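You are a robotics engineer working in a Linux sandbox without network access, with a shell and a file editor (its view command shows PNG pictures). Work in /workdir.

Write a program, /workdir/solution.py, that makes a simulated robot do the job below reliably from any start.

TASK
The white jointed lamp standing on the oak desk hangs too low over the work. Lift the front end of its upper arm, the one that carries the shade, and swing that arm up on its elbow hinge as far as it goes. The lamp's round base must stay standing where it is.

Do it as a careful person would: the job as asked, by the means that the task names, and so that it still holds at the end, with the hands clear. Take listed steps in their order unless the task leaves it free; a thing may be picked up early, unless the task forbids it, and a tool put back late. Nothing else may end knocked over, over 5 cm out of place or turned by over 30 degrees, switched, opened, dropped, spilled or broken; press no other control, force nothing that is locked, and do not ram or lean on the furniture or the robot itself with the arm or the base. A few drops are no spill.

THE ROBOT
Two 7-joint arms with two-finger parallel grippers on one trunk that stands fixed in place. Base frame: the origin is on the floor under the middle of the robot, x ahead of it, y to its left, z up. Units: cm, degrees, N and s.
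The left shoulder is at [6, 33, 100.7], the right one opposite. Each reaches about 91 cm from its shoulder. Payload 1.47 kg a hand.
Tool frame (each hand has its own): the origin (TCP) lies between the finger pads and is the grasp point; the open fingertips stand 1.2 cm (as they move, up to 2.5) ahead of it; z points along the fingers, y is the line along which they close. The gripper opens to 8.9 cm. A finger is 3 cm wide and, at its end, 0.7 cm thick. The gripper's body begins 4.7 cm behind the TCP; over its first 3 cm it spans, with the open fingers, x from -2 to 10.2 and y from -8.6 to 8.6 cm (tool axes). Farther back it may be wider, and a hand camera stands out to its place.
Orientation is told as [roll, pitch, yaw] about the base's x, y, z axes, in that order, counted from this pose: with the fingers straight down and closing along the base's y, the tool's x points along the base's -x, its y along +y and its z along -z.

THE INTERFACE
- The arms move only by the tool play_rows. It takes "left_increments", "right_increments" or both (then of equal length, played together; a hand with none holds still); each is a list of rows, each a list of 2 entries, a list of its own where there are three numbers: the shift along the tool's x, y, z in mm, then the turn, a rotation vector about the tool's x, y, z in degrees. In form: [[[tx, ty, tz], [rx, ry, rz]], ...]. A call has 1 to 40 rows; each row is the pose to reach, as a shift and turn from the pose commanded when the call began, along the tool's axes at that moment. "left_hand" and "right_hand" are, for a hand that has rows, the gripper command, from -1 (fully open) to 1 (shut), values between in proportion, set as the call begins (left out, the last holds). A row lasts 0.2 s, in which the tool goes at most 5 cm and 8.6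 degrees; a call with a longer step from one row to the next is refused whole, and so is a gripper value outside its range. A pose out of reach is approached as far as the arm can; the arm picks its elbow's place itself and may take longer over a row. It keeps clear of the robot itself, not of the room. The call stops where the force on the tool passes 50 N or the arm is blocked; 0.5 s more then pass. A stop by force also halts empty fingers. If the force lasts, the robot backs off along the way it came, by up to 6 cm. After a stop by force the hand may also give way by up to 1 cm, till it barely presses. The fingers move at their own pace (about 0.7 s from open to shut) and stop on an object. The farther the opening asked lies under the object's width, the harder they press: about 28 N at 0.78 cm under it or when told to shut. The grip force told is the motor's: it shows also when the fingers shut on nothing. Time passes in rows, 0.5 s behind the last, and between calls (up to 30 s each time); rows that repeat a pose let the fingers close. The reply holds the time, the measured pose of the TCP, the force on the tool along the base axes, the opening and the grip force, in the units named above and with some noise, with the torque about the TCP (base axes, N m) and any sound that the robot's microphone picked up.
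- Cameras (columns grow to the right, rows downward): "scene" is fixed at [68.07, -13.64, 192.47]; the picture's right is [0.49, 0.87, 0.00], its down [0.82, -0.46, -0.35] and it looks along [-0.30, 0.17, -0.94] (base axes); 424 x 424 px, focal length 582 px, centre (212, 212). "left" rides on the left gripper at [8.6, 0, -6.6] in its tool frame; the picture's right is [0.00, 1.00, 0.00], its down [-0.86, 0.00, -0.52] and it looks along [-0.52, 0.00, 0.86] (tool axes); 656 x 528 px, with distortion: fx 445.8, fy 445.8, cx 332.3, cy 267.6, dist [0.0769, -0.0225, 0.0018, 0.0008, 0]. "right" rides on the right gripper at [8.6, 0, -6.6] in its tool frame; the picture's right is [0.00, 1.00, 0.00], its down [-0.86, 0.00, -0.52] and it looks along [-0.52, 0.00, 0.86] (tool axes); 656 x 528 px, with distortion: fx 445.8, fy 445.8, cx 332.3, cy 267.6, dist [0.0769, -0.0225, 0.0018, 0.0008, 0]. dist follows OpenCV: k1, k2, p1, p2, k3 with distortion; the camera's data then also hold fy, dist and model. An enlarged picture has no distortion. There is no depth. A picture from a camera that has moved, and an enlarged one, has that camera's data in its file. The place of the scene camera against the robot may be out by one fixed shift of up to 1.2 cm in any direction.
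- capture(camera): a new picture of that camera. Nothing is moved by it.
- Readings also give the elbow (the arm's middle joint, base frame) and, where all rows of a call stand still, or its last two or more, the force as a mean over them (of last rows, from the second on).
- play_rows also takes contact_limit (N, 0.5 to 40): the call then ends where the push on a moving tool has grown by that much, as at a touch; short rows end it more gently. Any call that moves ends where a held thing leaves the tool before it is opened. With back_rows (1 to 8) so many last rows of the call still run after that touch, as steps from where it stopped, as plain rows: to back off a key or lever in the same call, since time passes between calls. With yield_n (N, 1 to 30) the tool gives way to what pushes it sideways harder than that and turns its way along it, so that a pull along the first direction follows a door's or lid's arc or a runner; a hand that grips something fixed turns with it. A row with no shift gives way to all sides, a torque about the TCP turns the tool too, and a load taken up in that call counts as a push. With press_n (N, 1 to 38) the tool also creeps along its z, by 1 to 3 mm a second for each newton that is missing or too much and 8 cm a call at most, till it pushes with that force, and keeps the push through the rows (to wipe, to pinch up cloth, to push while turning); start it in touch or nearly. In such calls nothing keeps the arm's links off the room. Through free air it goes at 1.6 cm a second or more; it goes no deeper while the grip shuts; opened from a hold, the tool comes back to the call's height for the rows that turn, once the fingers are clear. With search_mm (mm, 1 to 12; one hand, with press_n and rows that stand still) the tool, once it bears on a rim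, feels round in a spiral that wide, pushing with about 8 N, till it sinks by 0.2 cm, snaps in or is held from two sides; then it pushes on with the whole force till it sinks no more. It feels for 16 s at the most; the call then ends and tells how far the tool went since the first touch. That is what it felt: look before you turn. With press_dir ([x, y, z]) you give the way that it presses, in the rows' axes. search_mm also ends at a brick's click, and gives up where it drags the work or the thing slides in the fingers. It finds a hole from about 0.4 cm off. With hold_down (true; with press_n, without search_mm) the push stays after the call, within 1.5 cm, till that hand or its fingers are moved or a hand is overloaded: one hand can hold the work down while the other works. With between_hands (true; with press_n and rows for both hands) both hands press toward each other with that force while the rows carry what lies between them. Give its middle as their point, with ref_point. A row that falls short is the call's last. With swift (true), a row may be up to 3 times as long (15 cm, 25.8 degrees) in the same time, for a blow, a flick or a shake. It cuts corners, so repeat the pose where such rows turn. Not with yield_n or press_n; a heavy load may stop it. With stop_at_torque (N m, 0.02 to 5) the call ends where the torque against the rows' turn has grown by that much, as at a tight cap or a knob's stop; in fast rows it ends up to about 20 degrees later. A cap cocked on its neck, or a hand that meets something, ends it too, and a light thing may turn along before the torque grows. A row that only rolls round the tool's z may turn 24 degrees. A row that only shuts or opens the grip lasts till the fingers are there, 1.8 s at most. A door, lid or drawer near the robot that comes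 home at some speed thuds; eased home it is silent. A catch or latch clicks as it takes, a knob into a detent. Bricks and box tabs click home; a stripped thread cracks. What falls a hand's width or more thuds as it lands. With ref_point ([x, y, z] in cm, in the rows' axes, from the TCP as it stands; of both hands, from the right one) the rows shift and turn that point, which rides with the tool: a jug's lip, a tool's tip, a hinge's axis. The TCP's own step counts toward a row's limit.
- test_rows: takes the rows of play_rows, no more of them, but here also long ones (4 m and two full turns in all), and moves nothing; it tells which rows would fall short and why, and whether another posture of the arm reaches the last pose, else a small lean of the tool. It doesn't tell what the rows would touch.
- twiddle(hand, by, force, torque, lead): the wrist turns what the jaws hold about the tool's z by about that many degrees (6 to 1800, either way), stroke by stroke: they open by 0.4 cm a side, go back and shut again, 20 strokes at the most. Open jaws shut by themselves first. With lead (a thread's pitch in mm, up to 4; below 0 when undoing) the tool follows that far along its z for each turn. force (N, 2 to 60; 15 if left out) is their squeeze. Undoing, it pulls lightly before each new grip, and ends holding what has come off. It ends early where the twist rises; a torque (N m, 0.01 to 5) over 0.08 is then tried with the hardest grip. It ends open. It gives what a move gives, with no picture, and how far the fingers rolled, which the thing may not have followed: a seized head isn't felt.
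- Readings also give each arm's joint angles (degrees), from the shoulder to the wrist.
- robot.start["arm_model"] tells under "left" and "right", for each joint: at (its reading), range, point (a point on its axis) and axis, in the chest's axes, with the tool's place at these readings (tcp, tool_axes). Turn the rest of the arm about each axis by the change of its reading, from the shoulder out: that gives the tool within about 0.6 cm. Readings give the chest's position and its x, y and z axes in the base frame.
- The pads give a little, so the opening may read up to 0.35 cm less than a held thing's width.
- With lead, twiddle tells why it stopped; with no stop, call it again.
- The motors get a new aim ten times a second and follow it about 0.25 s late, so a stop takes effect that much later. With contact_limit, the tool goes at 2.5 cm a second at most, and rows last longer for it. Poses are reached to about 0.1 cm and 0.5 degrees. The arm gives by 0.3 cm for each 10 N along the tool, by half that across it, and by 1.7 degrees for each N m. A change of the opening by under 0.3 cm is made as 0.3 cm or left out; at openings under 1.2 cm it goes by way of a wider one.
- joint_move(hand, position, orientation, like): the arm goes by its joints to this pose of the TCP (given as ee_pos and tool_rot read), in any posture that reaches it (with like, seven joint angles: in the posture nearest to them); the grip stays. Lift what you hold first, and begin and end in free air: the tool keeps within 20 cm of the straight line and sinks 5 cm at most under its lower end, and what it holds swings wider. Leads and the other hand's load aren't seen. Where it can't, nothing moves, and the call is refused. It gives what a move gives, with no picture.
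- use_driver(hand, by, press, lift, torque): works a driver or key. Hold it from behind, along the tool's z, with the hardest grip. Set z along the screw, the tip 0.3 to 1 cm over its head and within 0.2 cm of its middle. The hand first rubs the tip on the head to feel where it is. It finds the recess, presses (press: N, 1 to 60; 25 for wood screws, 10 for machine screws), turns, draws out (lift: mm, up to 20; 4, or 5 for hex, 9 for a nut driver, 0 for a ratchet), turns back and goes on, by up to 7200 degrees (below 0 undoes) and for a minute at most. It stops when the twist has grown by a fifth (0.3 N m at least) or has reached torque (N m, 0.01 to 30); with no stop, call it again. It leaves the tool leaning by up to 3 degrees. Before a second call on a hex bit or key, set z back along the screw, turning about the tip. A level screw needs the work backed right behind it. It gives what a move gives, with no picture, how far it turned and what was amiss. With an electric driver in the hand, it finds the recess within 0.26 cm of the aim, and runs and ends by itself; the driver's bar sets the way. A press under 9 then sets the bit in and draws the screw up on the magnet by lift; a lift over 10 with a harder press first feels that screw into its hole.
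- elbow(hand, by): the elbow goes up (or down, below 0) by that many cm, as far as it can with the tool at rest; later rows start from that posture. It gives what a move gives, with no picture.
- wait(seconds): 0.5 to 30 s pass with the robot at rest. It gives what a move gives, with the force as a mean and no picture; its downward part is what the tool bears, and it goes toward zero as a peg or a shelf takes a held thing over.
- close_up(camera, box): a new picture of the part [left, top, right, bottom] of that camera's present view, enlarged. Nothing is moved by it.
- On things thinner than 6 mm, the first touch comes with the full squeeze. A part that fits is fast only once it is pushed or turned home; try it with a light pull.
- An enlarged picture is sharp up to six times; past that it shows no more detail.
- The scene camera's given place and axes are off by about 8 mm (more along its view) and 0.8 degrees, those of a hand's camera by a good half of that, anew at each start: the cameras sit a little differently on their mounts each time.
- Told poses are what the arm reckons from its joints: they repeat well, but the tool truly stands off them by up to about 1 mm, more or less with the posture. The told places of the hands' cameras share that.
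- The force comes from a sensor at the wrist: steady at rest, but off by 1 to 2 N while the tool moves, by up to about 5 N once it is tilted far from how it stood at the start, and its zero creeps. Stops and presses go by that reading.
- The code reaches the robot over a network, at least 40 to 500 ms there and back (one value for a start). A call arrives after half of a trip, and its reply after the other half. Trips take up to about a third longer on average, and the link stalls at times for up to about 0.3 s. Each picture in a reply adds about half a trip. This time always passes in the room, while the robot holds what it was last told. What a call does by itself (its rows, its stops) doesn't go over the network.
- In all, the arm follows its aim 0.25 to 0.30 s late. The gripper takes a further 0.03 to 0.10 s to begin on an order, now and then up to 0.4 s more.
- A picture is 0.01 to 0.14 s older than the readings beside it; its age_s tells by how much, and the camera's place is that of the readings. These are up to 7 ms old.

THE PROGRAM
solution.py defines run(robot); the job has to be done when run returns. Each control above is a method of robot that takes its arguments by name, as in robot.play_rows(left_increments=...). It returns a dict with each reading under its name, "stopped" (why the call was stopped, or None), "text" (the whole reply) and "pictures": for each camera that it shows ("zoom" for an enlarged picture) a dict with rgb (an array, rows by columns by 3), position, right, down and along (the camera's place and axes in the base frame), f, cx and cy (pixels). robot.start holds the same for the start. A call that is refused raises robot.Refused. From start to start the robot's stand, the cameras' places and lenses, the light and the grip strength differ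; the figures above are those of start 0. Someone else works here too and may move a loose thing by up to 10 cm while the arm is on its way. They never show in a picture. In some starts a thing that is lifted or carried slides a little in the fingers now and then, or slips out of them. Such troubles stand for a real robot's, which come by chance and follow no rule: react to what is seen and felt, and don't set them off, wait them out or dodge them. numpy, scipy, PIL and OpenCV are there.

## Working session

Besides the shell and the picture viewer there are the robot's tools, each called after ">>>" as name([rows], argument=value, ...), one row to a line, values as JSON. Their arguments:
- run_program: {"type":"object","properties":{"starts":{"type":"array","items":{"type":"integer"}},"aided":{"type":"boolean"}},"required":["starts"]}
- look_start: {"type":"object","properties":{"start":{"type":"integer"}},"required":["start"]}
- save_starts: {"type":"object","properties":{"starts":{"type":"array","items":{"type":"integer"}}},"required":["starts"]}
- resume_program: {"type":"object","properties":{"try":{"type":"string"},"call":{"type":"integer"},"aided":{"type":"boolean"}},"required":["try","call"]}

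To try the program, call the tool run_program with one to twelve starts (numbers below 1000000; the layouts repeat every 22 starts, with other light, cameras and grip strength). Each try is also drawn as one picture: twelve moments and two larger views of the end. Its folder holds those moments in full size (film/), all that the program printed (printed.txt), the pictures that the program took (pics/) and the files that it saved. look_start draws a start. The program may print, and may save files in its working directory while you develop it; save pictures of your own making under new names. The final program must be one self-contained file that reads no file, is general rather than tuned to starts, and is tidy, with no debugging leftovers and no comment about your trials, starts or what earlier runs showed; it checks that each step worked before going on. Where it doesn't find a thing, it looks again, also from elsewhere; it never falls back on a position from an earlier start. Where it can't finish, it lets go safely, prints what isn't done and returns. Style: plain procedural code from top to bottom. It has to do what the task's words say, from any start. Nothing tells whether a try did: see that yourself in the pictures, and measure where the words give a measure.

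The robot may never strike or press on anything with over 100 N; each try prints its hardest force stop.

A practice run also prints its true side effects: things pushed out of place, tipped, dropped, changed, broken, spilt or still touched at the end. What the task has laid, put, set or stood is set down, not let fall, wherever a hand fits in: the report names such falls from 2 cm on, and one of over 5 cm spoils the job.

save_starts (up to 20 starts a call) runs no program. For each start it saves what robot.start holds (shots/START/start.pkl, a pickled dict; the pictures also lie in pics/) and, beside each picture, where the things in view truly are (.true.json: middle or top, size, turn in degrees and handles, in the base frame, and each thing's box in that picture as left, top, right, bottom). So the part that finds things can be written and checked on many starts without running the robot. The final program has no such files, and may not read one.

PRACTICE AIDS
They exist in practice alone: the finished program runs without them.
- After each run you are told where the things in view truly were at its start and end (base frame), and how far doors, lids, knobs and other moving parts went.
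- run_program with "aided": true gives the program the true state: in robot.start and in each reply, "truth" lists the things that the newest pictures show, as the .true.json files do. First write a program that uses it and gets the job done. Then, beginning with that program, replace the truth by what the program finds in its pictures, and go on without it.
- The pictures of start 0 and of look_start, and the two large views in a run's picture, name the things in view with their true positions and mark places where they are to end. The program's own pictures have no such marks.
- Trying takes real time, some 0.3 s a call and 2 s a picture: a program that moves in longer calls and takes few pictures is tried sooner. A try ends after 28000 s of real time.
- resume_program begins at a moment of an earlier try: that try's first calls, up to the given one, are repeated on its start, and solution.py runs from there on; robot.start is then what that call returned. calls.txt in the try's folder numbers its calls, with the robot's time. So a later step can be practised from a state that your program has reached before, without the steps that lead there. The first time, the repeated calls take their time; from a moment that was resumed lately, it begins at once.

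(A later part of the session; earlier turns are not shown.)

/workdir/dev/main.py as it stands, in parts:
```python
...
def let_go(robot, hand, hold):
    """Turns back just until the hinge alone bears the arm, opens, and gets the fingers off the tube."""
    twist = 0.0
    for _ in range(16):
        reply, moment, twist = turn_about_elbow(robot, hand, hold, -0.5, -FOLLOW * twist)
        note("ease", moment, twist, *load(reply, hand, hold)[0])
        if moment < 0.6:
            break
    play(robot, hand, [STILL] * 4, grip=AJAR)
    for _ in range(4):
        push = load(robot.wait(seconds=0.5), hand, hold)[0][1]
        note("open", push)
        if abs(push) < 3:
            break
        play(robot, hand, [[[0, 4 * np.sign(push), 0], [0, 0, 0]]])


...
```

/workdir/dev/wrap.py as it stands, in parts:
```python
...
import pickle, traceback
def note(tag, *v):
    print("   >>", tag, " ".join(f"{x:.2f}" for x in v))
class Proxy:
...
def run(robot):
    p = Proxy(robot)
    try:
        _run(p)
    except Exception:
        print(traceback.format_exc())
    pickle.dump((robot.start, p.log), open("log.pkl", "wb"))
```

>>> run_program(starts=[0,1,2], aided=true)

```text
start 0: the program ran to its end; ended at 137 s after 143 calls; force stops 0; side effects: none; picture: runs/013_start0/film.png
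truly, at the start (base frame, cm): upper lamp arm middle [62.9, -7.5, 115.2], turned to -0.0 degrees (shut 0.0, open 40.0); lamp button middle [52.4, -20.2, 120.9], slid to -0.0 (shut 0.0, open 0.3); lamp shade middle [52.4, -20.2, 111.3], turned to -0.0 degrees (shut 0.0, open 45.0)
truly, at the end (base frame, cm): upper lamp arm middle [65.7, -4.1, 122.7], turned to 40.0 degrees (shut 0.0, open 40.0); lamp shade middle [55.9, -15.6, 130.3], turned to -0.0 degrees (shut 0.0, open 45.0); lamp button middle [59.9, -11.0, 137.7], slid to -0.0 (shut 0.0, open 0.3); lower lamp arm middle [70.4, 1.4, 98.3], turned to 0.1 degrees (shut 0.0, open 20.0)
truly, parts that move: upper lamp arm turns from 0 (shut) to 40 (open) degrees: -0 at the start, -0 to 40 on the way, 40 at the end; lamp button slides from 0 (shut) to 3 (open) mm: -0 at the start, -0 to -0 on the way, -0 at the end; lamp shade turns from 0 (shut) to 45 (open) degrees: -0 at the start, -0 to -0 on the way, -0 at the end; lower lamp arm turns from 0 (shut) to 20 (open) degrees: 0.1 at the start, 0 to 0.2 on the way, 0.1 at the end; left speaker power switch turns from -11 (shut) to 11 (open) degrees: -11 at the start, -11 to -11 on the way, -11 at the end; lamp post turns from -60 (shut) to 60 (open) degrees: -0 at the start, -0.1 to 0.2 on the way, 0 at the end; monitor screen turns from 0 (shut) to 12 (open) degrees: -0 at the start, -0 to -0 on the way, -0 at the end
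 0.39 -0.03 10.90 -10.59 -0.34 1.11
   >> swing 30.00 1.95 -0.04 -0.41 0.29 -0.18 11.30 -10.20 0.37 1.11
   >> swing 31.00 2.06 -0.03 -0.36 0.29 -0.18 10.53 -10.72 -0.64 1.11
   >> swing 32.00 1.69 0.02 -0.33 0.40 -0.03 11.52 -8.56 0.75 1.11
   >> swing 33.00 1.99 -0.03 -0.36 0.26 -0.09 12.01 -10.38 -0.31 1.11
   >> swing 34.00 1.96 0.07 -0.32 0.52 0.17 12.23 -9.71 0.62 1.11
   >> swing 35.00 1.98 -0.03 -0.40 0.31 0.02 12.73 -10.32 -0.86 1.11
   >> swing 36.00 1.98 0.03 -0.36 0.46 0.11 12.15 -10.01 -0.00 1.11
101 cap right [('upper', 35.0, [70.9, 2.1, 112.7]), ('lower', -0.0, [69.9, 0.9, 82.7])]
   >> swing 37.00 1.88 -0.03 -0.40 0.30 -0.06 13.27 -9.80 0.31 1.11
   >> swing 38.00 1.98 0.11 -0.36 0.70 0.32 11.43 -9.58 -0.59 1.11
   >> swing 39.00 1.95 0.03 -0.50 0.58 0.19 12.48 -9.87 0.03 1.11
108 cap right [('upper', 37.8, [70.9, 2.1, 112.7]), ('lower', -0.0, [70.0, 0.9, 82.7])]
   >> swing 40.00 1.98 0.13 -0.53 0.93 0.55 12.66 -9.48 0.04 1.11
   >> swing 41.00 1.95 0.09 -0.69 0.95 0.43 12.98 -9.55 -0.18 1.11
113 cap right [('upper', 39.5, [71.0, 2.2, 112.7]), ('lower', -0.0, [70.0, 0.9, 82.7])]
   >> swing 42.00 2.05 0.12 -0.79 1.15 0.51 13.85 -9.89 -0.25 1.11
116 cap right [('upper', 40.0, [71.0, 2.2, 112.7]), ('lower', -0.0, [70.0, 0.9, 82.7])]
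   >> swing 43.00 2.27 0.38 -0.94 2.07 1.26 15.51 -9.70 -0.09 1.11
119 cap right [('upper', 40.0, [71.2, 2.4, 112.8]), ('lower', -0.0, [70.0, 1.0, 82.8])]
   >> ease 2.26 0.32 15.59 -9.93 -0.19
   >> ease 2.01 0.04 14.07 -10.10 0.07
   >> ease 1.81 -0.16 13.43 -10.11 -0.32
   >> ease 1.65 -0.29 12.51 -9.96 0.61
   >> ease 1.17 -0.30 12.17 -7.52 1.23
   >> ease 0.89 -0.28 11.70 -6.03 1.16
   >> ease 0.67 -0.43 11.43 -5.60 0.94
   >> ease 0.54 -0.36 10.42 -4.64 0.29
136 play_ l 130.1 [62.85, -7.65, 127.65] [89.6, -50.3, -129.2] F [3.19, 0.1, -3.47] T [-0.18, -0.32, -0.27] 5.37 0.1 None [-104, -13, 138, 86, 140, 8, 8]
   >> open 0.15
138 play_ l 132.5 [62.83, -7.67, 127.64] [89.6, -50.3, -129.2] F [3.03, 0.16, -2.47] T [-0.2, -0.35, -0.29] 5.37 0.0 None [-104, -13, 138, 86, 140, 8, 9]
140 play_ l 135.6 [47.39, 5.04, 127.56] [89.8, -50.3, -129.5] F [2.9, 0.0, -2.5] T [-0.17, -0.33, -0.27] 5.37 0.0 None [-124, 30, 162, 120, 176, 2, -45]
142 cap left [('upper', 40.0, [70.9, 2.0, 112.7]), ('lower', 0.1, [69.9, 0.9, 82.7])]
   >> end 50.30 51.25
143 cap right [('upper', 40.0, [70.9, 2.0, 112.7]), ('lower', 0.1, [69.9, 0.9, 82.7])]
   >> base 0.18
Done: the upper arm is up at its stop, and the base stands where it stood.

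start 1: the program ran to its end; ended at 164 s after 143 calls; force stops 0; side effects: none; picture: runs/013_start1/film.png
truly, at the start (base frame, cm): upper lamp arm middle [67.9, -2.5, 115.2], turned to -0.0 degrees (shut 0.0, open 40.0); lamp button middle [57.3, -15.2, 120.9], slid to -0.0 (shut 0.0, open 0.3); lamp shade middle [57.4, -15.2, 111.3], turned to -0.0 degrees (shut 0.0, open 45.0)
truly, at the end (base frame, cm): upper lamp arm middle [70.8, 0.9, 122.6], turned to 40.0 degrees (shut 0.0, open 40.0); lamp shade middle [61.1, -10.8, 130.3], turned to -0.0 degrees (shut 0.0, open 45.0); lamp button middle [65.0, -6.1, 137.7], slid to -0.0 (shut 0.0, open 0.3); lower lamp arm middle [75.4, 6.5, 98.3], turned to 0.1 degrees (shut 0.0, open 20.0)
truly, parts that move: upper lamp arm turns from 0 (shut) to 40 (open) degrees: -0 at the start, -0 to 40 on the way, 40 at the end; lamp button slides from 0 (shut) to 3 (open) mm: -0 at the start, -0 to -0 on the way, -0 at the end; lamp shade turns from 0 (shut) to 45 (open) degrees: -0 at the start, -0 to -0 on the way, -0 at the end; lower lamp arm turns from 0 (shut) to 20 (open) degrees: 0.1 at the start, 0 to 0.2 on the way, 0.1 at the end; left speaker power switch turns from -11 (shut) to 11 (open) degrees: -11 at the start, -11 to -11 on the way, -11 at the end; lamp post turns from -60 (shut) to 60 (open) degrees: -0 at the start, -0.2 to 0.3 on the way, 0.1 at the end; monitor screen turns from 0 (shut) to 12 (open) degrees: -0 at the start, -0 to -0 on the way, -0 at the end
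0 0.84 0.20 10.09 -9.96 0.07 1.12
   >> swing 30.00 1.93 0.02 -0.75 0.81 0.11 10.40 -9.80 -0.14 1.12
   >> swing 31.00 1.90 -0.03 -0.78 0.69 -0.01 10.41 -9.89 0.50 1.12
   >> swing 32.00 1.88 -0.05 -0.74 0.59 -0.18 10.41 -9.87 -0.91 1.12
   >> swing 33.00 2.11 -0.02 -0.68 0.62 -0.15 11.15 -10.93 0.16 1.12
   >> swing 34.00 1.88 0.11 -0.66 0.98 0.22 11.59 -9.07 1.23 1.12
   >> swing 35.00 1.92 0.06 -0.78 0.96 0.31 11.23 -9.56 -0.02 1.12
   >> swing 36.00 1.91 0.03 -0.86 0.94 0.28 10.54 -9.68 0.08 1.12
101 cap right [('upper', 34.7, [75.9, 7.2, 112.7]), ('lower', -0.0, [75.0, 6.0, 82.7])]
   >> swing 37.00 1.90 0.01 -0.89 0.91 0.12 11.07 -9.68 -0.32 1.12
   >> swing 38.00 1.76 0.03 -0.90 1.00 0.05 12.61 -8.85 -0.18 1.12
   >> swing 39.00 1.79 0.00 -0.94 0.95 -0.00 13.86 -9.19 0.43 1.12
108 cap right [('upper', 37.9, [75.9, 7.1, 112.7]), ('lower', -0.0, [75.0, 6.0, 82.7])]
   >> swing 40.00 1.99 -0.03 -0.94 0.84 -0.11 12.84 -10.36 0.47 1.12
   >> swing 41.00 1.82 0.02 -0.90 0.96 0.02 13.89 -9.22 -0.22 1.12
113 cap right [('upper', 39.9, [75.9, 7.1, 112.7]), ('lower', -0.0, [75.0, 6.0, 82.7])]
   >> swing 42.00 2.29 0.25 -0.93 1.67 0.74 14.79 -10.47 0.26 1.12
116 cap right [('upper', 40.0, [76.0, 7.3, 112.7]), ('lower', -0.0, [75.0, 6.0, 82.7])]
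   >> swing 43.00 2.40 0.38 -1.22 2.37 1.42 16.28 -10.33 0.16 1.12
119 cap right [('upper', 40.0, [76.2, 7.4, 112.8]), ('lower', -0.0, [75.0, 6.0, 82.8])]
   >> ease 2.34 0.36 15.54 -10.17 -0.13
   >> ease 2.16 0.02 15.27 -11.00 0.43
   >> ease 1.85 -0.16 13.52 -10.31 0.32
   >> ease 1.84 -0.10 13.40 -9.98 0.41
   >> ease 1.18 -0.23 12.92 -7.24 0.75
   >> ease 0.84 -0.24 11.98 -5.55 0.20
   >> ease 0.64 -0.44 11.10 -5.55 0.21
   >> ease 0.54 -0.45 10.21 -5.06 0.46
136 play_ l 155.7 [67.65, -2.65, 127.71] [89.7, -49.8, -129.9] F [-0.27, 0.09, -1.33] T [-0.03, -0.02, 0.09] 5.32 0.1 None [-16, 23, 59, 76, 151, -2, -30]
   >> open -0.22
138 play_ l 158.4 [67.63, -2.67, 127.72] [89.7, -49.8, -129.9] F [-0.59, -0.15, -0.21] T [-0.04, -0.04, 0.1] 5.32 0.1 None [-16, 23, 59, 76, 151, -2, -30]
140 play_ l 162.0 [52.36, 10.15, 127.66] [89.7, -49.7, -129.9] F [-0.4, 0.5, -0.1] T [-0.02, -0.01, -0.01] 5.32 0.0 None [-107, 33, 143, 116, 157, -1, -37]
142 cap left [('upper', 40.0, [75.9, 7.0, 112.7]), ('lower', 0.1, [75.0, 5.9, 82.7])]
   >> end 49.80 51.30
143 cap right [('upper', 40.0, [75.9, 7.0, 112.7]), ('lower', 0.1, [75.0, 5.9, 82.7])]
   >> base 0.07
Done: the upper arm is up at its stop, and the base stands where it stood.

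start 2: the program ran to its end; ended at 139 s after 142 calls; force stops 0; side effects: none; picture: runs/013_start2/film.png
truly, at the start (base frame, cm): upper lamp arm middle [62.9, -2.5, 115.2], turned to -0.0 degrees (shut 0.0, open 40.0); lamp button middle [52.3, -15.2, 120.9], slid to -0.0 (shut 0.0, open 0.3); lamp shade middle [52.4, -15.2, 111.3], turned to -0.0 degrees (shut 0.0, open 45.0)
truly, at the end (base frame, cm): upper lamp arm middle [65.8, 0.9, 122.7], turned to 40.0 degrees (shut 0.0, open 40.0); lamp shade middle [56.1, -10.7, 130.3], turned to -0.0 degrees (shut 0.0, open 45.0); lamp button middle [60.0, -6.0, 137.7], slid to -0.0 (shut 0.0, open 0.3); lower lamp arm middle [70.4, 6.5, 98.3], turned to 0.1 degrees (shut 0.0, open 20.0)
truly, parts that move: upper lamp arm turns from 0 (shut) to 40 (open) degrees: -0 at the start, -0 to 40 on the way, 40 at the end; lamp button slides from 0 (shut) to 3 (open) mm: -0 at the start, -0 to -0 on the way, -0 at the end; lamp shade turns from 0 (shut) to 45 (open) degrees: -0 at the start, -0 to -0 on the way, -0 at the end; lower lamp arm turns from 0 (shut) to 20 (open) degrees: 0.1 at the start, 0 to 0.1 on the way, 0.1 at the end; left speaker power switch turns from -11 (shut) to 11 (open) degrees: -11 at the start, -11 to -11 on the way, -11 at the end; lamp post turns from -60 (shut) to 60 (open) degrees: -0 at the start, -0.3 to -0 on the way, -0.2 at the end; monitor screen turns from 0 (shut) to 12 (open) degrees: -0 at the start, -0 to -0 on the way, -0 at the end
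0.06 0.26 0.18 10.09 -10.38 0.15 1.11
   >> swing 28.00 1.94 0.01 -0.14 0.16 0.11 10.32 -9.90 0.72 1.11
   >> swing 29.00 2.01 -0.04 -0.15 0.02 -0.07 10.77 -10.54 0.61 1.11
   >> swing 30.00 1.87 -0.03 -0.10 0.02 -0.10 11.07 -9.71 0.42 1.11
   >> swing 31.00 1.91 0.03 -0.06 0.15 0.04 11.67 -9.67 0.37 1.11
   >> swing 32.00 2.07 0.09 -0.10 0.38 0.28 11.09 -10.16 -0.11 1.11
   >> swing 33.00 2.03 0.02 -0.21 0.28 0.20 11.08 -10.29 0.26 1.11
   >> swing 34.00 1.89 0.06 -0.24 0.42 0.34 11.95 -9.40 0.05 1.11
   >> swing 35.00 2.05 0.01 -0.31 0.34 0.12 11.46 -10.44 0.13 1.11
   >> swing 36.00 2.06 -0.01 -0.32 0.29 -0.03 12.40 -10.59 0.56 1.11
101 cap right [('upper', 35.6, [71.0, 7.1, 112.7]), ('lower', -0.0, [70.0, 6.0, 82.7])]
   >> swing 37.00 1.98 0.01 -0.31 0.34 -0.01 12.29 -10.11 0.20 1.11
   >> swing 38.00 2.01 0.04 -0.32 0.44 0.12 12.92 -10.13 0.33 1.11
   >> swing 39.00 1.86 0.01 -0.37 0.39 0.05 14.44 -9.53 0.38 1.11
108 cap right [('upper', 38.9, [71.0, 7.1, 112.7]), ('lower', -0.0, [70.0, 6.0, 82.7])]
   >> swing 40.00 1.97 0.01 -0.38 0.42 0.08 13.76 -10.01 0.51 1.11
   >> swing 41.00 2.25 0.26 -0.40 1.17 0.80 15.12 -10.21 0.38 1.11
113 cap right [('upper', 40.0, [71.1, 7.3, 112.7]), ('lower', -0.0, [70.0, 6.0, 82.7])]
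   >> swing 42.00 2.43 0.39 -0.71 1.87 1.47 17.06 -10.45 0.63 1.11
116 cap right [('upper', 40.0, [71.2, 7.4, 112.8]), ('lower', -0.0, [70.0, 6.0, 82.8])]
   >> ease 2.40 0.43 16.69 -10.13 0.70
   >> ease 1.96 -0.11 14.67 -10.62 0.60
   >> ease 2.03 -0.01 14.81 -10.45 0.62
   >> ease 1.69 -0.31 13.34 -10.22 -0.07
   >> ease 1.19 -0.27 13.98 -7.53 -0.20
   >> ease 0.91 -0.26 13.03 -5.99 0.69
   >> ease 0.72 -0.35 12.02 -5.51 0.71
   >> ease 0.66 -0.31 11.59 -4.95 0.29
   >> ease 0.52 -0.27 10.53 -4.04 0.49
135 play_ l 131.6 [62.62, -2.62, 127.49] [90.1, -49.7, -129.4] F [2.69, 0.65, -0.07] T [0.05, 0.06, -0.27] 5.31 0.1 None [-4, 5, 39, 92, 146, 7, -9]
   >> open -0.17
137 play_ l 134.0 [62.64, -2.59, 127.49] [90.1, -49.7, -129.4] F [2.53, 0.5, 0.5] T [0.05, 0.05, -0.32] 5.31 0.1 None [-4, 5, 39, 92, 146, 7, -9]
139 play_ l 137.3 [47.22, 10.05, 127.57] [90.1, -49.7, -129.4] F [2.7, 0.4, 0.6] T [0.06, 0.05, -0.31] 5.31 0.0 None [7, -40, 18, 135, 119, 21, 31]
141 cap left [('upper', 40.0, [70.9, 7.0, 112.7]), ('lower', 0.1, [70.0, 5.9, 82.7])]
   >> end 49.70 51.61
142 cap right [('upper', 40.0, [70.9, 7.0, 112.7]), ('lower', 0.1, [70.0, 5.9, 82.7])]
   >> base 0.16
Done: the upper arm is up at its stop, and the base stands where it stood.
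```

```bash
cd /workdir; for s in 0 1 2; do grep -E ">> (found|measured|base)" runs/013_start$s/printed.txt; grep ">> swing" runs/013_start$s/printed.txt | head -9; done
python - <<'EOF'
s=open('dev/main.py').read()
s=s.replace("if moment < 0.6:","if moment < 1.0:")
open('dev/main.py','w').write(s)
w=open('dev/wrap.py').read()
w=w.replace('''def note(tag, *v):
    print("   >>", tag, " ".join(f"{x:.2f}" for x in v))''','''LINES = []
_print = print
def print(*a):
    LINES.append(" ".join(str(x) for x in a))
def note(tag, *v):
    print("   >>", tag, " ".join(f"{x:.2f}" for x in v))''')
w=w.replace('''    pickle.dump(''','''    open("log.txt", "w").write("\\n".join(LINES) + "\\n")
    _print("\\n".join(l for l in LINES if not l[:1].isdigit() and not l.startswith("   >>")))
    pickle.dump(''')
open('dev/wrap.py','w').write(w)
EOF
cat dev/main.py dev/wrap.py > solution.py
```

```text
   >> found 70.88 2.36 112.60 231.31 10.32 -2.76 69.00 1.00 76.00
   >> base 0.19
   >> base 0.25
   >> measured 70.84 1.95 112.71 230.21 11.01 -2.82 9.00 0.04
   >> base 0.18
   >> swing 1.00 1.97 0.32 0.00 0.95 0.95 1.02 -8.47 -0.15 1.11
   >> swing 2.00 2.13 0.21 -0.38 1.01 1.01 1.70 -9.86 0.01 1.11
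   >> swing 3.00 2.09 0.08 -0.63 0.87 -0.07 2.45 -10.31 0.13 1.11
   >> swing 4.00 2.11 0.12 -0.73 1.09 0.11 2.44 -10.21 0.04 1.11
   >> swing 5.00 2.09 -0.25 -0.87 0.11 -0.83 3.83 -12.01 0.46 1.11
   >> swing 6.00 2.06 -0.01 -0.57 0.55 -0.43 4.29 -10.61 0.08 1.11
   >> swing 7.00 2.14 -0.18 -0.56 0.01 -0.93 4.78 -11.91 0.31 1.11
   >> swing 8.00 2.08 -0.10 -0.34 0.05 -0.66 5.13 -11.14 0.18 1.11
   >> swing 9.00 1.94 -0.02 -0.23 0.16 -0.16 6.06 -10.04 0.48 1.11
   >> found 74.98 6.71 112.64 229.92 11.19 -2.61 73.00 6.00 76.00
   >> base 0.15
   >> base 0.14
   >> measured 75.77 6.91 112.61 229.69 11.16 -2.67 9.00 0.03
   >> base 0.07
   >> swing 1.00 1.16 0.38 0.00 1.14 1.14 -1.63 -4.01 -0.17 1.12
   >> swing 2.00 2.05 0.34 -0.46 1.47 1.47 1.53 -8.77 0.26 1.12
   >> swing 3.00 2.15 0.19 -0.86 1.43 0.29 1.33 -10.05 0.36 1.12
   >> swing 4.00 2.12 0.03 -1.09 1.19 -0.12 2.51 -10.71 0.08 1.12
   >> swing 5.00 2.09 -0.21 -1.13 0.50 -0.93 3.18 -11.77 0.53 1.12
   >> swing 6.00 2.02 -0.09 -0.88 0.61 -0.70 2.54 -10.82 0.89 1.12
   >> swing 7.00 2.07 0.01 -0.77 0.79 -0.52 3.26 -10.61 0.44 1.12
   >> swing 8.00 2.12 -0.14 -0.78 0.36 -0.54 4.44 -11.59 0.03 1.12
   >> swing 9.00 1.91 -0.06 -0.61 0.43 -0.27 4.08 -10.12 -0.17 1.12
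   >> found 70.10 7.10 113.29 229.07 12.03 -3.37 69.00 6.00 77.00
   >> base 0.07
   >> base 0.17
   >> measured 70.83 7.24 112.76 230.33 11.20 -3.02 9.00 0.03
   >> base 0.16
   >> swing 1.00 1.09 0.30 0.00 0.91 0.91 0.27 -4.03 0.09 1.11
   >> swing 2.00 2.14 0.11 -0.36 0.69 0.69 1.94 -10.43 0.50 1.11
   >> swing 3.00 2.12 0.15 -0.49 0.95 0.04 2.17 -10.07 0.15 1.11
   >> swing 4.00 2.22 0.08 -0.68 0.93 0.13 2.85 -10.94 0.04 1.11
   >> swing 5.00 2.14 0.03 -0.78 0.87 -0.04 3.22 -10.83 0.15 1.11
   >> swing 6.00 2.17 -0.08 -0.81 0.57 -0.35 3.69 -11.53 -0.03 1.11
   >> swing 7.00 2.14 -0.25 -0.72 -0.03 -0.93 5.38 -12.24 0.22 1.11
   >> swing 8.00 2.01 -0.25 -0.42 -0.35 -1.25 7.14 -11.59 0.60 1.11
   >> swing 9.00 2.05 -0.05 -0.11 -0.03 -0.74 6.98 -10.74 0.39 1.11
```

>>> run_program(starts=[6,7,8,9,10,11,12,13,14])

```text
start 6: the program ran to its end; ended at 169 s after 137 calls; force stops 0; side effects: none; picture: runs/014_start6/film.png
truly, at the start (base frame, cm): upper lamp arm middle [62.9, -7.5, 115.2], turned to -0.0 degrees (shut 0.0, open 40.0); lamp button middle [52.3, -20.2, 120.9], slid to -0.0 (shut 0.0, open 0.3); lamp shade middle [52.4, -20.2, 111.3], turned to -0.0 degrees (shut 0.0, open 45.0)
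truly, at the end (base frame, cm): upper lamp arm middle [65.7, -4.1, 122.7], turned to 40.0 degrees (shut 0.0, open 40.0); lamp shade middle [56.0, -15.7, 130.3], turned to -0.0 degrees (shut 0.0, open 45.0); lamp button middle [60.0, -11.0, 137.7], slid to -0.0 (shut 0.0, open 0.3); lower lamp arm middle [70.4, 1.4, 98.3], turned to 0.0 degrees (shut 0.0, open 20.0)
truly, parts that move: upper lamp arm turns from 0 (shut) to 40 (open) degrees: -0 at the start, -0 to 40 on the way, 40 at the end; lamp button slides from 0 (shut) to 3 (open) mm: -0 at the start, -0 to -0 on the way, -0 at the end; lamp shade turns from 0 (shut) to 45 (open) degrees: -0 at the start, -0 to -0 on the way, -0 at the end; lower lamp arm turns from 0 (shut) to 20 (open) degrees: 0.1 at the start, 0 to 0.1 on the way, 0 at the end; left speaker power switch turns from -11 (shut) to 11 (open) degrees: -11 at the start, -11 to -11 on the way, -11 at the end; lamp post turns from -60 (shut) to 60 (open) degrees: -0 at the start, -0.1 to 0.1 on the way, 0 at the end; monitor screen turns from 0 (shut) to 12 (open) degrees: -0 at the start, -0 to -0 on the way, -0 at the end
Done: the upper arm is up at its stop, and the base stands where it stood.

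start 7: the program ran to its end; ended at 128 s after 127 calls; force stops 0; side effects: none; picture: runs/014_start7/film.png
truly, at the start (base frame, cm): upper lamp arm middle [67.9, -2.5, 115.2], turned to -0.0 degrees (shut 0.0, open 40.0); lamp button middle [57.3, -15.2, 120.9], slid to -0.0 (shut 0.0, open 0.3); lamp shade middle [57.4, -15.2, 111.3], turned to -0.0 degrees (shut 0.0, open 45.0)
truly, at the end (base frame, cm): upper lamp arm middle [70.8, 0.8, 122.7], turned to 40.0 degrees (shut 0.0, open 40.0); lamp button middle [65.2, -6.1, 137.7], slid to -0.0 (shut 0.0, open 0.3); lamp shade middle [61.3, -10.9, 130.4], turned to -0.0 degrees (shut 0.0, open 45.0); lower lamp arm middle [75.4, 6.4, 98.3], turned to 0.0 degrees (shut 0.0, open 20.0)
truly, parts that move: upper lamp arm turns from 0 (shut) to 40 (open) degrees: -0 at the start, -0 to 40 on the way, 40 at the end; lamp button slides from 0 (shut) to 3 (open) mm: -0 at the start, -0 to -0 on the way, -0 at the end; lamp shade turns from 0 (shut) to 45 (open) degrees: -0 at the start, -0 to -0 on the way, -0 at the end; lower lamp arm turns from 0 (shut) to 20 (open) degrees: 0.1 at the start, 0 to 0.2 on the way, 0 at the end; left speaker power switch turns from -11 (shut) to 11 (open) degrees: -11 at the start, -11 to -11 on the way, -11 at the end; lamp post turns from -60 (shut) to 60 (open) degrees: -0 at the start, -0.1 to 0.1 on the way, 0.1 at the end; monitor screen turns from 0 (shut) to 12 (open) degrees: -0 at the start, -0 to -0 on the way, -0 at the end
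Done: the upper arm is up at its stop, and the base stands where it stood.

start 8: the program ran to its end; ended at 141 s after 133 calls; force stops 0; side effects: none; picture: runs/014_start8/film.png
truly, at the start (base frame, cm): upper lamp arm middle [62.9, -2.5, 115.2], turned to -0.0 degrees (shut 0.0, open 40.0); lamp button middle [52.3, -15.2, 120.9], slid to -0.0 (shut 0.0, open 0.3); lamp shade middle [52.4, -15.2, 111.3], turned to -0.0 degrees (shut 0.0, open 45.0)
truly, at the end (base frame, cm): upper lamp arm middle [65.7, 0.8, 122.6], turned to 40.0 degrees (shut 0.0, open 40.0); lamp button middle [60.0, -6.1, 137.6], slid to -0.0 (shut 0.0, open 0.3); lamp shade middle [56.1, -10.9, 130.3], turned to -0.0 degrees (shut 0.0, open 45.0); lower lamp arm middle [70.4, 6.4, 98.3], turned to 0.1 degrees (shut 0.0, open 20.0)
truly, parts that move: upper lamp arm turns from 0 (shut) to 40 (open) degrees: -0 at the start, -0 to 40 on the way, 40 at the end; lamp button slides from 0 (shut) to 3 (open) mm: -0 at the start, -0 to -0 on the way, -0 at the end; lamp shade turns from 0 (shut) to 45 (open) degrees: -0 at the start, -0 to -0 on the way, -0 at the end; lower lamp arm turns from 0 (shut) to 20 (open) degrees: 0.1 at the start, 0 to 0.1 on the way, 0.1 at the end; left speaker power switch turns from -11 (shut) to 11 (open) degrees: -11 at the start, -11 to -11 on the way, -11 at the end; lamp post turns from -60 (shut) to 60 (open) degrees: -0 at the start, -0.2 to 0.1 on the way, 0.1 at the end; monitor screen turns from 0 (shut) to 12 (open) degrees: -0 at the start, -0 to -0 on the way, -0 at the end
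Done: the upper arm is up at its stop, and the base stands where it stood.

start 9: the program ran to its end; ended at 132 s after 131 calls; force stops 0; side effects: none; picture: runs/014_start9/film.png
truly, at the start (base frame, cm): upper lamp arm middle [62.9, -7.5, 115.2], turned to -0.0 degrees (shut 0.0, open 40.0); lamp button middle [52.3, -20.2, 120.9], slid to -0.0 (shut 0.0, open 0.3); lamp shade middle [52.4, -20.2, 111.3], turned to -0.0 degrees (shut 0.0, open 45.0)
truly, at the end (base frame, cm): upper lamp arm middle [65.8, -4.1, 122.7], turned to 40.0 degrees (shut 0.0, open 40.0); lamp button middle [60.1, -11.0, 137.7], slid to -0.0 (shut 0.0, open 0.3); lamp shade middle [56.1, -15.7, 130.4], turned to -0.0 degrees (shut 0.0, open 45.0); lower lamp arm middle [70.4, 1.5, 98.3], turned to 0.0 degrees (shut 0.0, open 20.0)
truly, parts that move: upper lamp arm turns from 0 (shut) to 40 (open) degrees: -0 at the start, -0 to 40 on the way, 40 at the end; lamp button slides from 0 (shut) to 3 (open) mm: -0 at the start, -0 to -0 on the way, -0 at the end; lamp shade turns from 0 (shut) to 45 (open) degrees: -0 at the start, -0 to -0 on the way, -0 at the end; lower lamp arm turns from 0 (shut) to 20 (open) degrees: 0.1 at the start, 0 to 0.1 on the way, 0 at the end; left speaker power switch turns from -11 (shut) to 11 (open) degrees: -11 at the start, -11 to -11 on the way, -11 at the end; lamp post turns from -60 (shut) to 60 (open) degrees: -0 at the start, -0.1 to 0.1 on the way, 0 at the end; monitor screen turns from 0 (shut) to 12 (open) degrees: -0 at the start, -0 to -0 on the way, -0 at the end
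Done: the upper arm is up at its stop, and the base stands where it stood.

start 10: the program ran to its end; ended at 143 s after 133 calls; force stops 0; side effects: none; picture: runs/014_start10/film.png
truly, at the start (base frame, cm): upper lamp arm middle [67.9, -2.5, 115.2], turned to -0.0 degrees (shut 0.0, open 40.0); lamp button middle [57.3, -15.2, 120.9], slid to -0.0 (shut 0.0, open 0.3); lamp shade middle [57.4, -15.2, 111.3], turned to -0.0 degrees (shut 0.0, open 45.0)
truly, at the end (base frame, cm): upper lamp arm middle [70.8, 0.9, 122.7], turned to 40.0 degrees (shut 0.0, open 40.0); lamp button middle [65.1, -6.0, 137.7], slid to -0.0 (shut 0.0, open 0.3); lamp shade middle [61.1, -10.7, 130.4], turned to -0.0 degrees (shut 0.0, open 45.0); lower lamp arm middle [75.4, 6.5, 98.3], turned to 0.0 degrees (shut 0.0, open 20.0)
truly, parts that move: upper lamp arm turns from 0 (shut) to 40 (open) degrees: -0 at the start, -0 to 40 on the way, 40 at the end; lamp button slides from 0 (shut) to 3 (open) mm: -0 at the start, -0 to -0 on the way, -0 at the end; lamp shade turns from 0 (shut) to 45 (open) degrees: -0 at the start, -0 to -0 on the way, -0 at the end; lower lamp arm turns from 0 (shut) to 20 (open) degrees: 0.1 at the start, 0 to 0.2 on the way, 0 at the end; left speaker power switch turns from -11 (shut) to 11 (open) degrees: -11 at the start, -11 to -11 on the way, -11 at the end; lamp post turns from -60 (shut) to 60 (open) degrees: -0 at the start, -0.2 to 0.1 on the way, -0.1 at the end; monitor screen turns from 0 (shut) to 12 (open) degrees: -0 at the start, -0 to -0 on the way, -0 at the end
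Done: the upper arm is up at its stop, and the base stands where it stood.

start 11: the program ran to its end; ended at 134 s after 135 calls; force stops 0; side effects: none; picture: runs/014_start11/film.png
truly, at the start (base frame, cm): upper lamp arm middle [62.9, -2.5, 115.2], turned to -0.0 degrees (shut 0.0, open 40.0); lamp button middle [52.3, -15.2, 120.9], slid to -0.0 (shut 0.0, open 0.3); lamp shade middle [52.4, -15.2, 111.3], turned to -0.0 degrees (shut 0.0, open 45.0)
truly, at the end (base frame, cm): upper lamp arm middle [65.8, 1.0, 122.7], turned to 40.0 degrees (shut 0.0, open 40.0); lamp button middle [60.0, -5.9, 137.7], slid to -0.0 (shut 0.0, open 0.3); lamp shade middle [56.1, -10.6, 130.4], turned to -0.0 degrees (shut 0.0, open 45.0); lower lamp arm middle [70.4, 6.5, 98.3], turned to 0.0 degrees (shut 0.0, open 20.0)
truly, parts that move: upper lamp arm turns from 0 (shut) to 40 (open) degrees: -0 at the start, -0 to 40 on the way, 40 at the end; lamp button slides from 0 (shut) to 3 (open) mm: -0 at the start, -0 to -0 on the way, -0 at the end; lamp shade turns from 0 (shut) to 45 (open) degrees: -0 at the start, -0 to -0 on the way, -0 at the end; lower lamp arm turns from 0 (shut) to 20 (open) degrees: 0.1 at the start, 0 to 0.2 on the way, 0 at the end; left speaker power switch turns from -11 (shut) to 11 (open) degrees: -11 at the start, -11 to -11 on the way, -11 at the end; lamp post turns from -60 (shut) to 60 (open) degrees: -0 at the start, -0.1 to 0.2 on the way, 0.1 at the end; monitor screen turns from 0 (shut) to 12 (open) degrees: -0 at the start, -0 to -0 on the way, -0 at the end
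Done: the upper arm is up at its stop, and the base stands where it stood.

start 12: the program ran to its end; ended at 138 s after 131 calls; force stops 0; side effects: none; picture: runs/014_start12/film.png
truly, at the start (base frame, cm): upper lamp arm middle [62.9, -7.5, 115.2], turned to -0.0 degrees (shut 0.0, open 40.0); lamp button middle [52.3, -20.2, 120.9], slid to -0.0 (shut 0.0, open 0.3); lamp shade middle [52.4, -20.2, 111.3], turned to -0.0 degrees (shut 0.0, open 45.0)
truly, at the end (base frame, cm): upper lamp arm middle [65.8, -4.1, 122.7], turned to 40.0 degrees (shut 0.0, open 40.0); lamp button middle [60.1, -11.0, 137.7], slid to -0.0 (shut 0.0, open 0.3); lamp shade middle [56.1, -15.7, 130.4], turned to -0.0 degrees (shut 0.0, open 45.0); lower lamp arm middle [70.4, 1.5, 98.3], turned to 0.0 degrees (shut 0.0, open 20.0)
truly, parts that move: upper lamp arm turns from 0 (shut) to 40 (open) degrees: -0 at the start, -0 to 40 on the way, 40 at the end; lamp button slides from 0 (shut) to 3 (open) mm: -0 at the start, -0 to -0 on the way, -0 at the end; lamp shade turns from 0 (shut) to 45 (open) degrees: -0 at the start, -0 to -0 on the way, -0 at the end; lower lamp arm turns from 0 (shut) to 20 (open) degrees: 0.1 at the start, 0 to 0.2 on the way, 0 at the end; left speaker power switch turns from -11 (shut) to 11 (open) degrees: -11 at the start, -11 to -11 on the way, -11 at the end; lamp post turns from -60 (shut) to 60 (open) degrees: -0 at the start, -0.1 to 0.1 on the way, 0.1 at the end; monitor screen turns from 0 (shut) to 12 (open) degrees: -0 at the start, -0 to -0 on the way, -0 at the end
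Done: the upper arm is up at its stop, and the base stands where it stood.

start 13: the program ran to its end; ended at 130 s after 131 calls; force stops 0; side effects: none; picture: runs/014_start13/film.png
truly, at the start (base frame, cm): upper lamp arm middle [67.9, -2.5, 115.2], turned to -0.0 degrees (shut 0.0, open 40.0); lamp button middle [57.3, -15.2, 120.9], slid to -0.0 (shut 0.0, open 0.3); lamp shade middle [57.4, -15.2, 111.3], turned to -0.0 degrees (shut 0.0, open 45.0)
truly, at the end (base frame, cm): upper lamp arm middle [70.8, 0.9, 122.7], turned to 40.0 degrees (shut 0.0, open 40.0); lamp button middle [65.1, -6.0, 137.7], slid to -0.0 (shut 0.0, open 0.3); lamp shade middle [61.1, -10.7, 130.4], turned to -0.0 degrees (shut 0.0, open 45.0); lower lamp arm middle [75.4, 6.5, 98.3], turned to 0.0 degrees (shut 0.0, open 20.0)
truly, parts that move: upper lamp arm turns from 0 (shut) to 40 (open) degrees: -0 at the start, -0 to 40 on the way, 40 at the end; lamp button slides from 0 (shut) to 3 (open) mm: -0 at the start, -0 to -0 on the way, -0 at the end; lamp shade turns from 0 (shut) to 45 (open) degrees: -0 at the start, -0 to -0 on the way, -0 at the end; lower lamp arm turns from 0 (shut) to 20 (open) degrees: 0.1 at the start, 0 to 0.1 on the way, 0 at the end; left speaker power switch turns from -11 (shut) to 11 (open) degrees: -11 at the start, -11 to -11 on the way, -11 at the end; lamp post turns from -60 (shut) to 60 (open) degrees: -0 at the start, -0.1 to -0 on the way, -0 at the end; monitor screen turns from 0 (shut) to 12 (open) degrees: -0 at the start, -0 to -0 on the way, -0 at the end
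Done: the upper arm is up at its stop, and the base stands where it stood.

start 14: the program ran to its end; ended at 152 s after 139 calls; force stops 0; side effects: none; picture: runs/014_start14/film.png
truly, at the start (base frame, cm): upper lamp arm middle [62.9, -2.5, 115.2], turned to -0.0 degrees (shut 0.0, open 40.0); lamp button middle [52.3, -15.2, 120.9], slid to -0.0 (shut 0.0, open 0.3); lamp shade middle [52.4, -15.2, 111.3], turned to -0.0 degrees (shut 0.0, open 45.0)
truly, at the end (base frame, cm): upper lamp arm middle [65.8, 0.9, 122.7], turned to 40.0 degrees (shut 0.0, open 40.0); lamp button middle [60.1, -6.1, 137.7], slid to -0.0 (shut 0.0, open 0.3); lamp shade middle [56.2, -10.8, 130.3], turned to -0.0 degrees (shut 0.0, open 45.0); lower lamp arm middle [70.4, 6.4, 98.3], turned to 0.0 degrees (shut 0.0, open 20.0)
truly, parts that move: upper lamp arm turns from 0 (shut) to 40 (open) degrees: -0 at the start, -0 to 40 on the way, 40 at the end; lamp button slides from 0 (shut) to 3 (open) mm: -0 at the start, -0 to -0 on the way, -0 at the end; lamp shade turns from 0 (shut) to 45 (open) degrees: -0 at the start, -0 to -0 on the way, -0 at the end; lower lamp arm turns from 0 (shut) to 20 (open) degrees: 0.1 at the start, 0 to 0.2 on the way, 0 at the end; left speaker power switch turns from -11 (shut) to 11 (open) degrees: -11 at the start, -11 to -11 on the way, -11 at the end; lamp post turns from -60 (shut) to 60 (open) degrees: -0 at the start, -0.2 to -0 on the way, -0.1 at the end; monitor screen turns from 0 (shut) to 12 (open) degrees: -0 at the start, -0 to -0 on the way, -0 at the end
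Done: the upper arm is up at its stop, and the base stands where it stood.
```

```bash
cd /workdir; cat > dev/plot.py <<'EOF'
import sys,glob,numpy as np
from PIL import Image,ImageDraw
np.set_printoptions(suppress=True,precision=2,linewidth=220)
ds=sorted(glob.glob(sys.argv[1]),key=lambda d:int(d.split('start')[1]))
W,H=620,300
im=Image.new('RGB',(W*3,H*2),'white'); dr=ImageDraw.Draw(im)
cols=['red','green','blue','orange','purple','black','cyan','brown','magenta','gray','olive','navy']
panels=[('moment',1.5,2.8),('twist',-.5,.7),('lag',-1,3.5),('dlag',-1.5,2.2),('dmoment',-.4,.7),('|F|',5,26)]
for i,(n,lo,hi) in enumerate(panels):
    x0,y0=W*(i%3),H*(i//3)
    for v in np.linspace(lo,hi,8):
        y=y0+H-10-(v-lo)/(hi-lo)*(H-20); dr.line([x0+30,y,x0+W,y],fill='#ddd'); dr.text((x0,y-5),'%.2f'%v,fill='black')
    dr.text((x0+60,y0+2),n,fill='black')
for k,d in enumerate(ds):
    L=open(d+'/log.txt').read().splitlines()
    get=lambda t:[np.array(l.split()[2:],float) for l in L if l.startswith('   >> '+t)]
    S=np.array(get('swing'))
    if not len(S): print(d,'no swing'); continue
    m,tw,lag=S[:,1],S[:,2],S[:,4]
    dm=np.array([m[j]-np.median(m[max(j-5,0):j-1]) if j>3 else 0 for j in range(len(m))])
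    dl=np.array([lag[j]-np.median(lag[max(j-5,0):j-1]) if j>3 else 0 for j in range(len(m))])
    F=np.linalg.norm(S[:,6:9],axis=1)
    me=get('measured')[-1]; P=min(([70.9,2.1,112.7],[75.9,7.1,112.7],[70.9,7.1,112.7]),key=lambda p:np.linalg.norm(me[:3]-p))
    grip=[l for l in L if 'play_' in l and ' 1.1' in l]
    print(d[5:],len(S),'err',me[:3]-P,me[3:5]-[230.2,11.3],'miss',me[7],'n',me[6],'pre dl %.2f dm %.2f'%(dl[:-3].max(),dm[:-3].max()),'end dl',dl[-3:],'dm',dm[-3:],'F %.1f'%F.max(),'base',np.array(get('base')).ravel(),'end',get('end')[-1] if get('end') else None,'ease',len(get('ease')),'grip',grip[0].split(']')[-2].split()[1] if grip else '')
    for i,((n,lo,hi),v) in enumerate(zip(panels,(m,tw,lag,dl,dm,F))):
        x0,y0=W*(i%3),H*(i//3)
        dr.line([(x0+30+j*(W-40)/47,y0+H-10-(np.clip(a,lo,hi)-lo)/(hi-lo)*(H-20)) for j,a in enumerate(v)],fill=cols[k%12])
im.save('dev/m.png')
EOF
python dev/plot.py 'runs/014*'
```

```text
014_start6 43 err [-0.05  0.03  0.03] [ 0.2  -0.06] miss 0.05 n 9.0 pre dl 0.42 dm 0.19 end dl [0.4  0.98 1.68] dm [-0.01  0.27  0.43] F 19.1 base [0.17 0.36 0.19] end [50.2  51.44] ease 8 grip 27.9
014_start7 42 err [ 0.2  -0.18 -0.08] [-0.58 -0.03] miss 0.03 n 9.0 pre dl 0.44 dm 0.12 end dl [-0.34  0.08  1.24] dm [-0.1   0.15  0.36] F 18.2 base [0.45 0.53 0.04] end [50.3  51.01] ease 4 grip 27.5
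014_start8 42 err [ 0.05 -0.16  0.07] [-0.45 -0.19] miss 0.05 n 9.0 pre dl 0.31 dm 0.08 end dl [0.14 0.98 1.19] dm [0.01 0.5  0.56] F 22.5 base [0.03 0.13 0.14] end [49.9  51.78] ease 7 grip 27.1
014_start9 42 err [0.24 0.09 0.05] [ 0.07 -0.07] miss 0.05 n 9.0 pre dl 0.26 dm 0.18 end dl [-0.04  0.94  1.48] dm [0.04 0.36 0.31] F 19.2 base [0.37 0.32 0.11] end [50.6  51.37] ease 6 grip 
014_start10 44 err [-0.01 -0.41 -0.02] [ 0.25 -0.39] miss 0.07 n 9.0 pre dl 0.32 dm 0.19 end dl [0.2  0.68 1.74] dm [0.08 0.17 0.53] F 17.5 base [0.12 0.3  0.07] end [50.2  51.61] ease 5 grip 28.0
014_start11 43 err [0.07 0.12 0.14] [ 0.36 -0.33] miss 0.05 n 9.0 pre dl 0.40 dm 0.17 end dl [0.6  1.07 2.  ] dm [0.11 0.24 0.45] F 19.0 base [0.03 0.08 0.11] end [50.6  51.21] ease 7 grip 25.9
014_start12 43 err [ 0.02 -0.17 -0.1 ] [-0.21  0.14] miss 0.03 n 9.0 pre dl 0.36 dm 0.11 end dl [0.35 0.69 1.2 ] dm [0.08 0.17 0.38] F 18.8 base [0.26 0.19 0.13] end [50.5  51.13] ease 5 grip 27.5
014_start13 42 err [ 0.09 -0.02  0.12] [-0.15 -0.17] miss 0.03 n 9.0 pre dl 0.27 dm 0.15 end dl [0.36 0.67 1.29] dm [-0.02  0.08  0.33] F 18.3 base [0.06 0.2  0.1 ] end [50.4  51.45] ease 6 grip 27.7
014_start14 44 err [-0.07 -0.08 -0.02] [ 0.04 -0.4 ] miss 0.04 n 9.0 pre dl 0.51 dm 0.11 end dl [0.51 1.05 2.03] dm [0.24 0.39 0.65] F 20.5 base [0.27 0.41 0.13] end [50.2  51.21] ease 8 grip 23.3
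```

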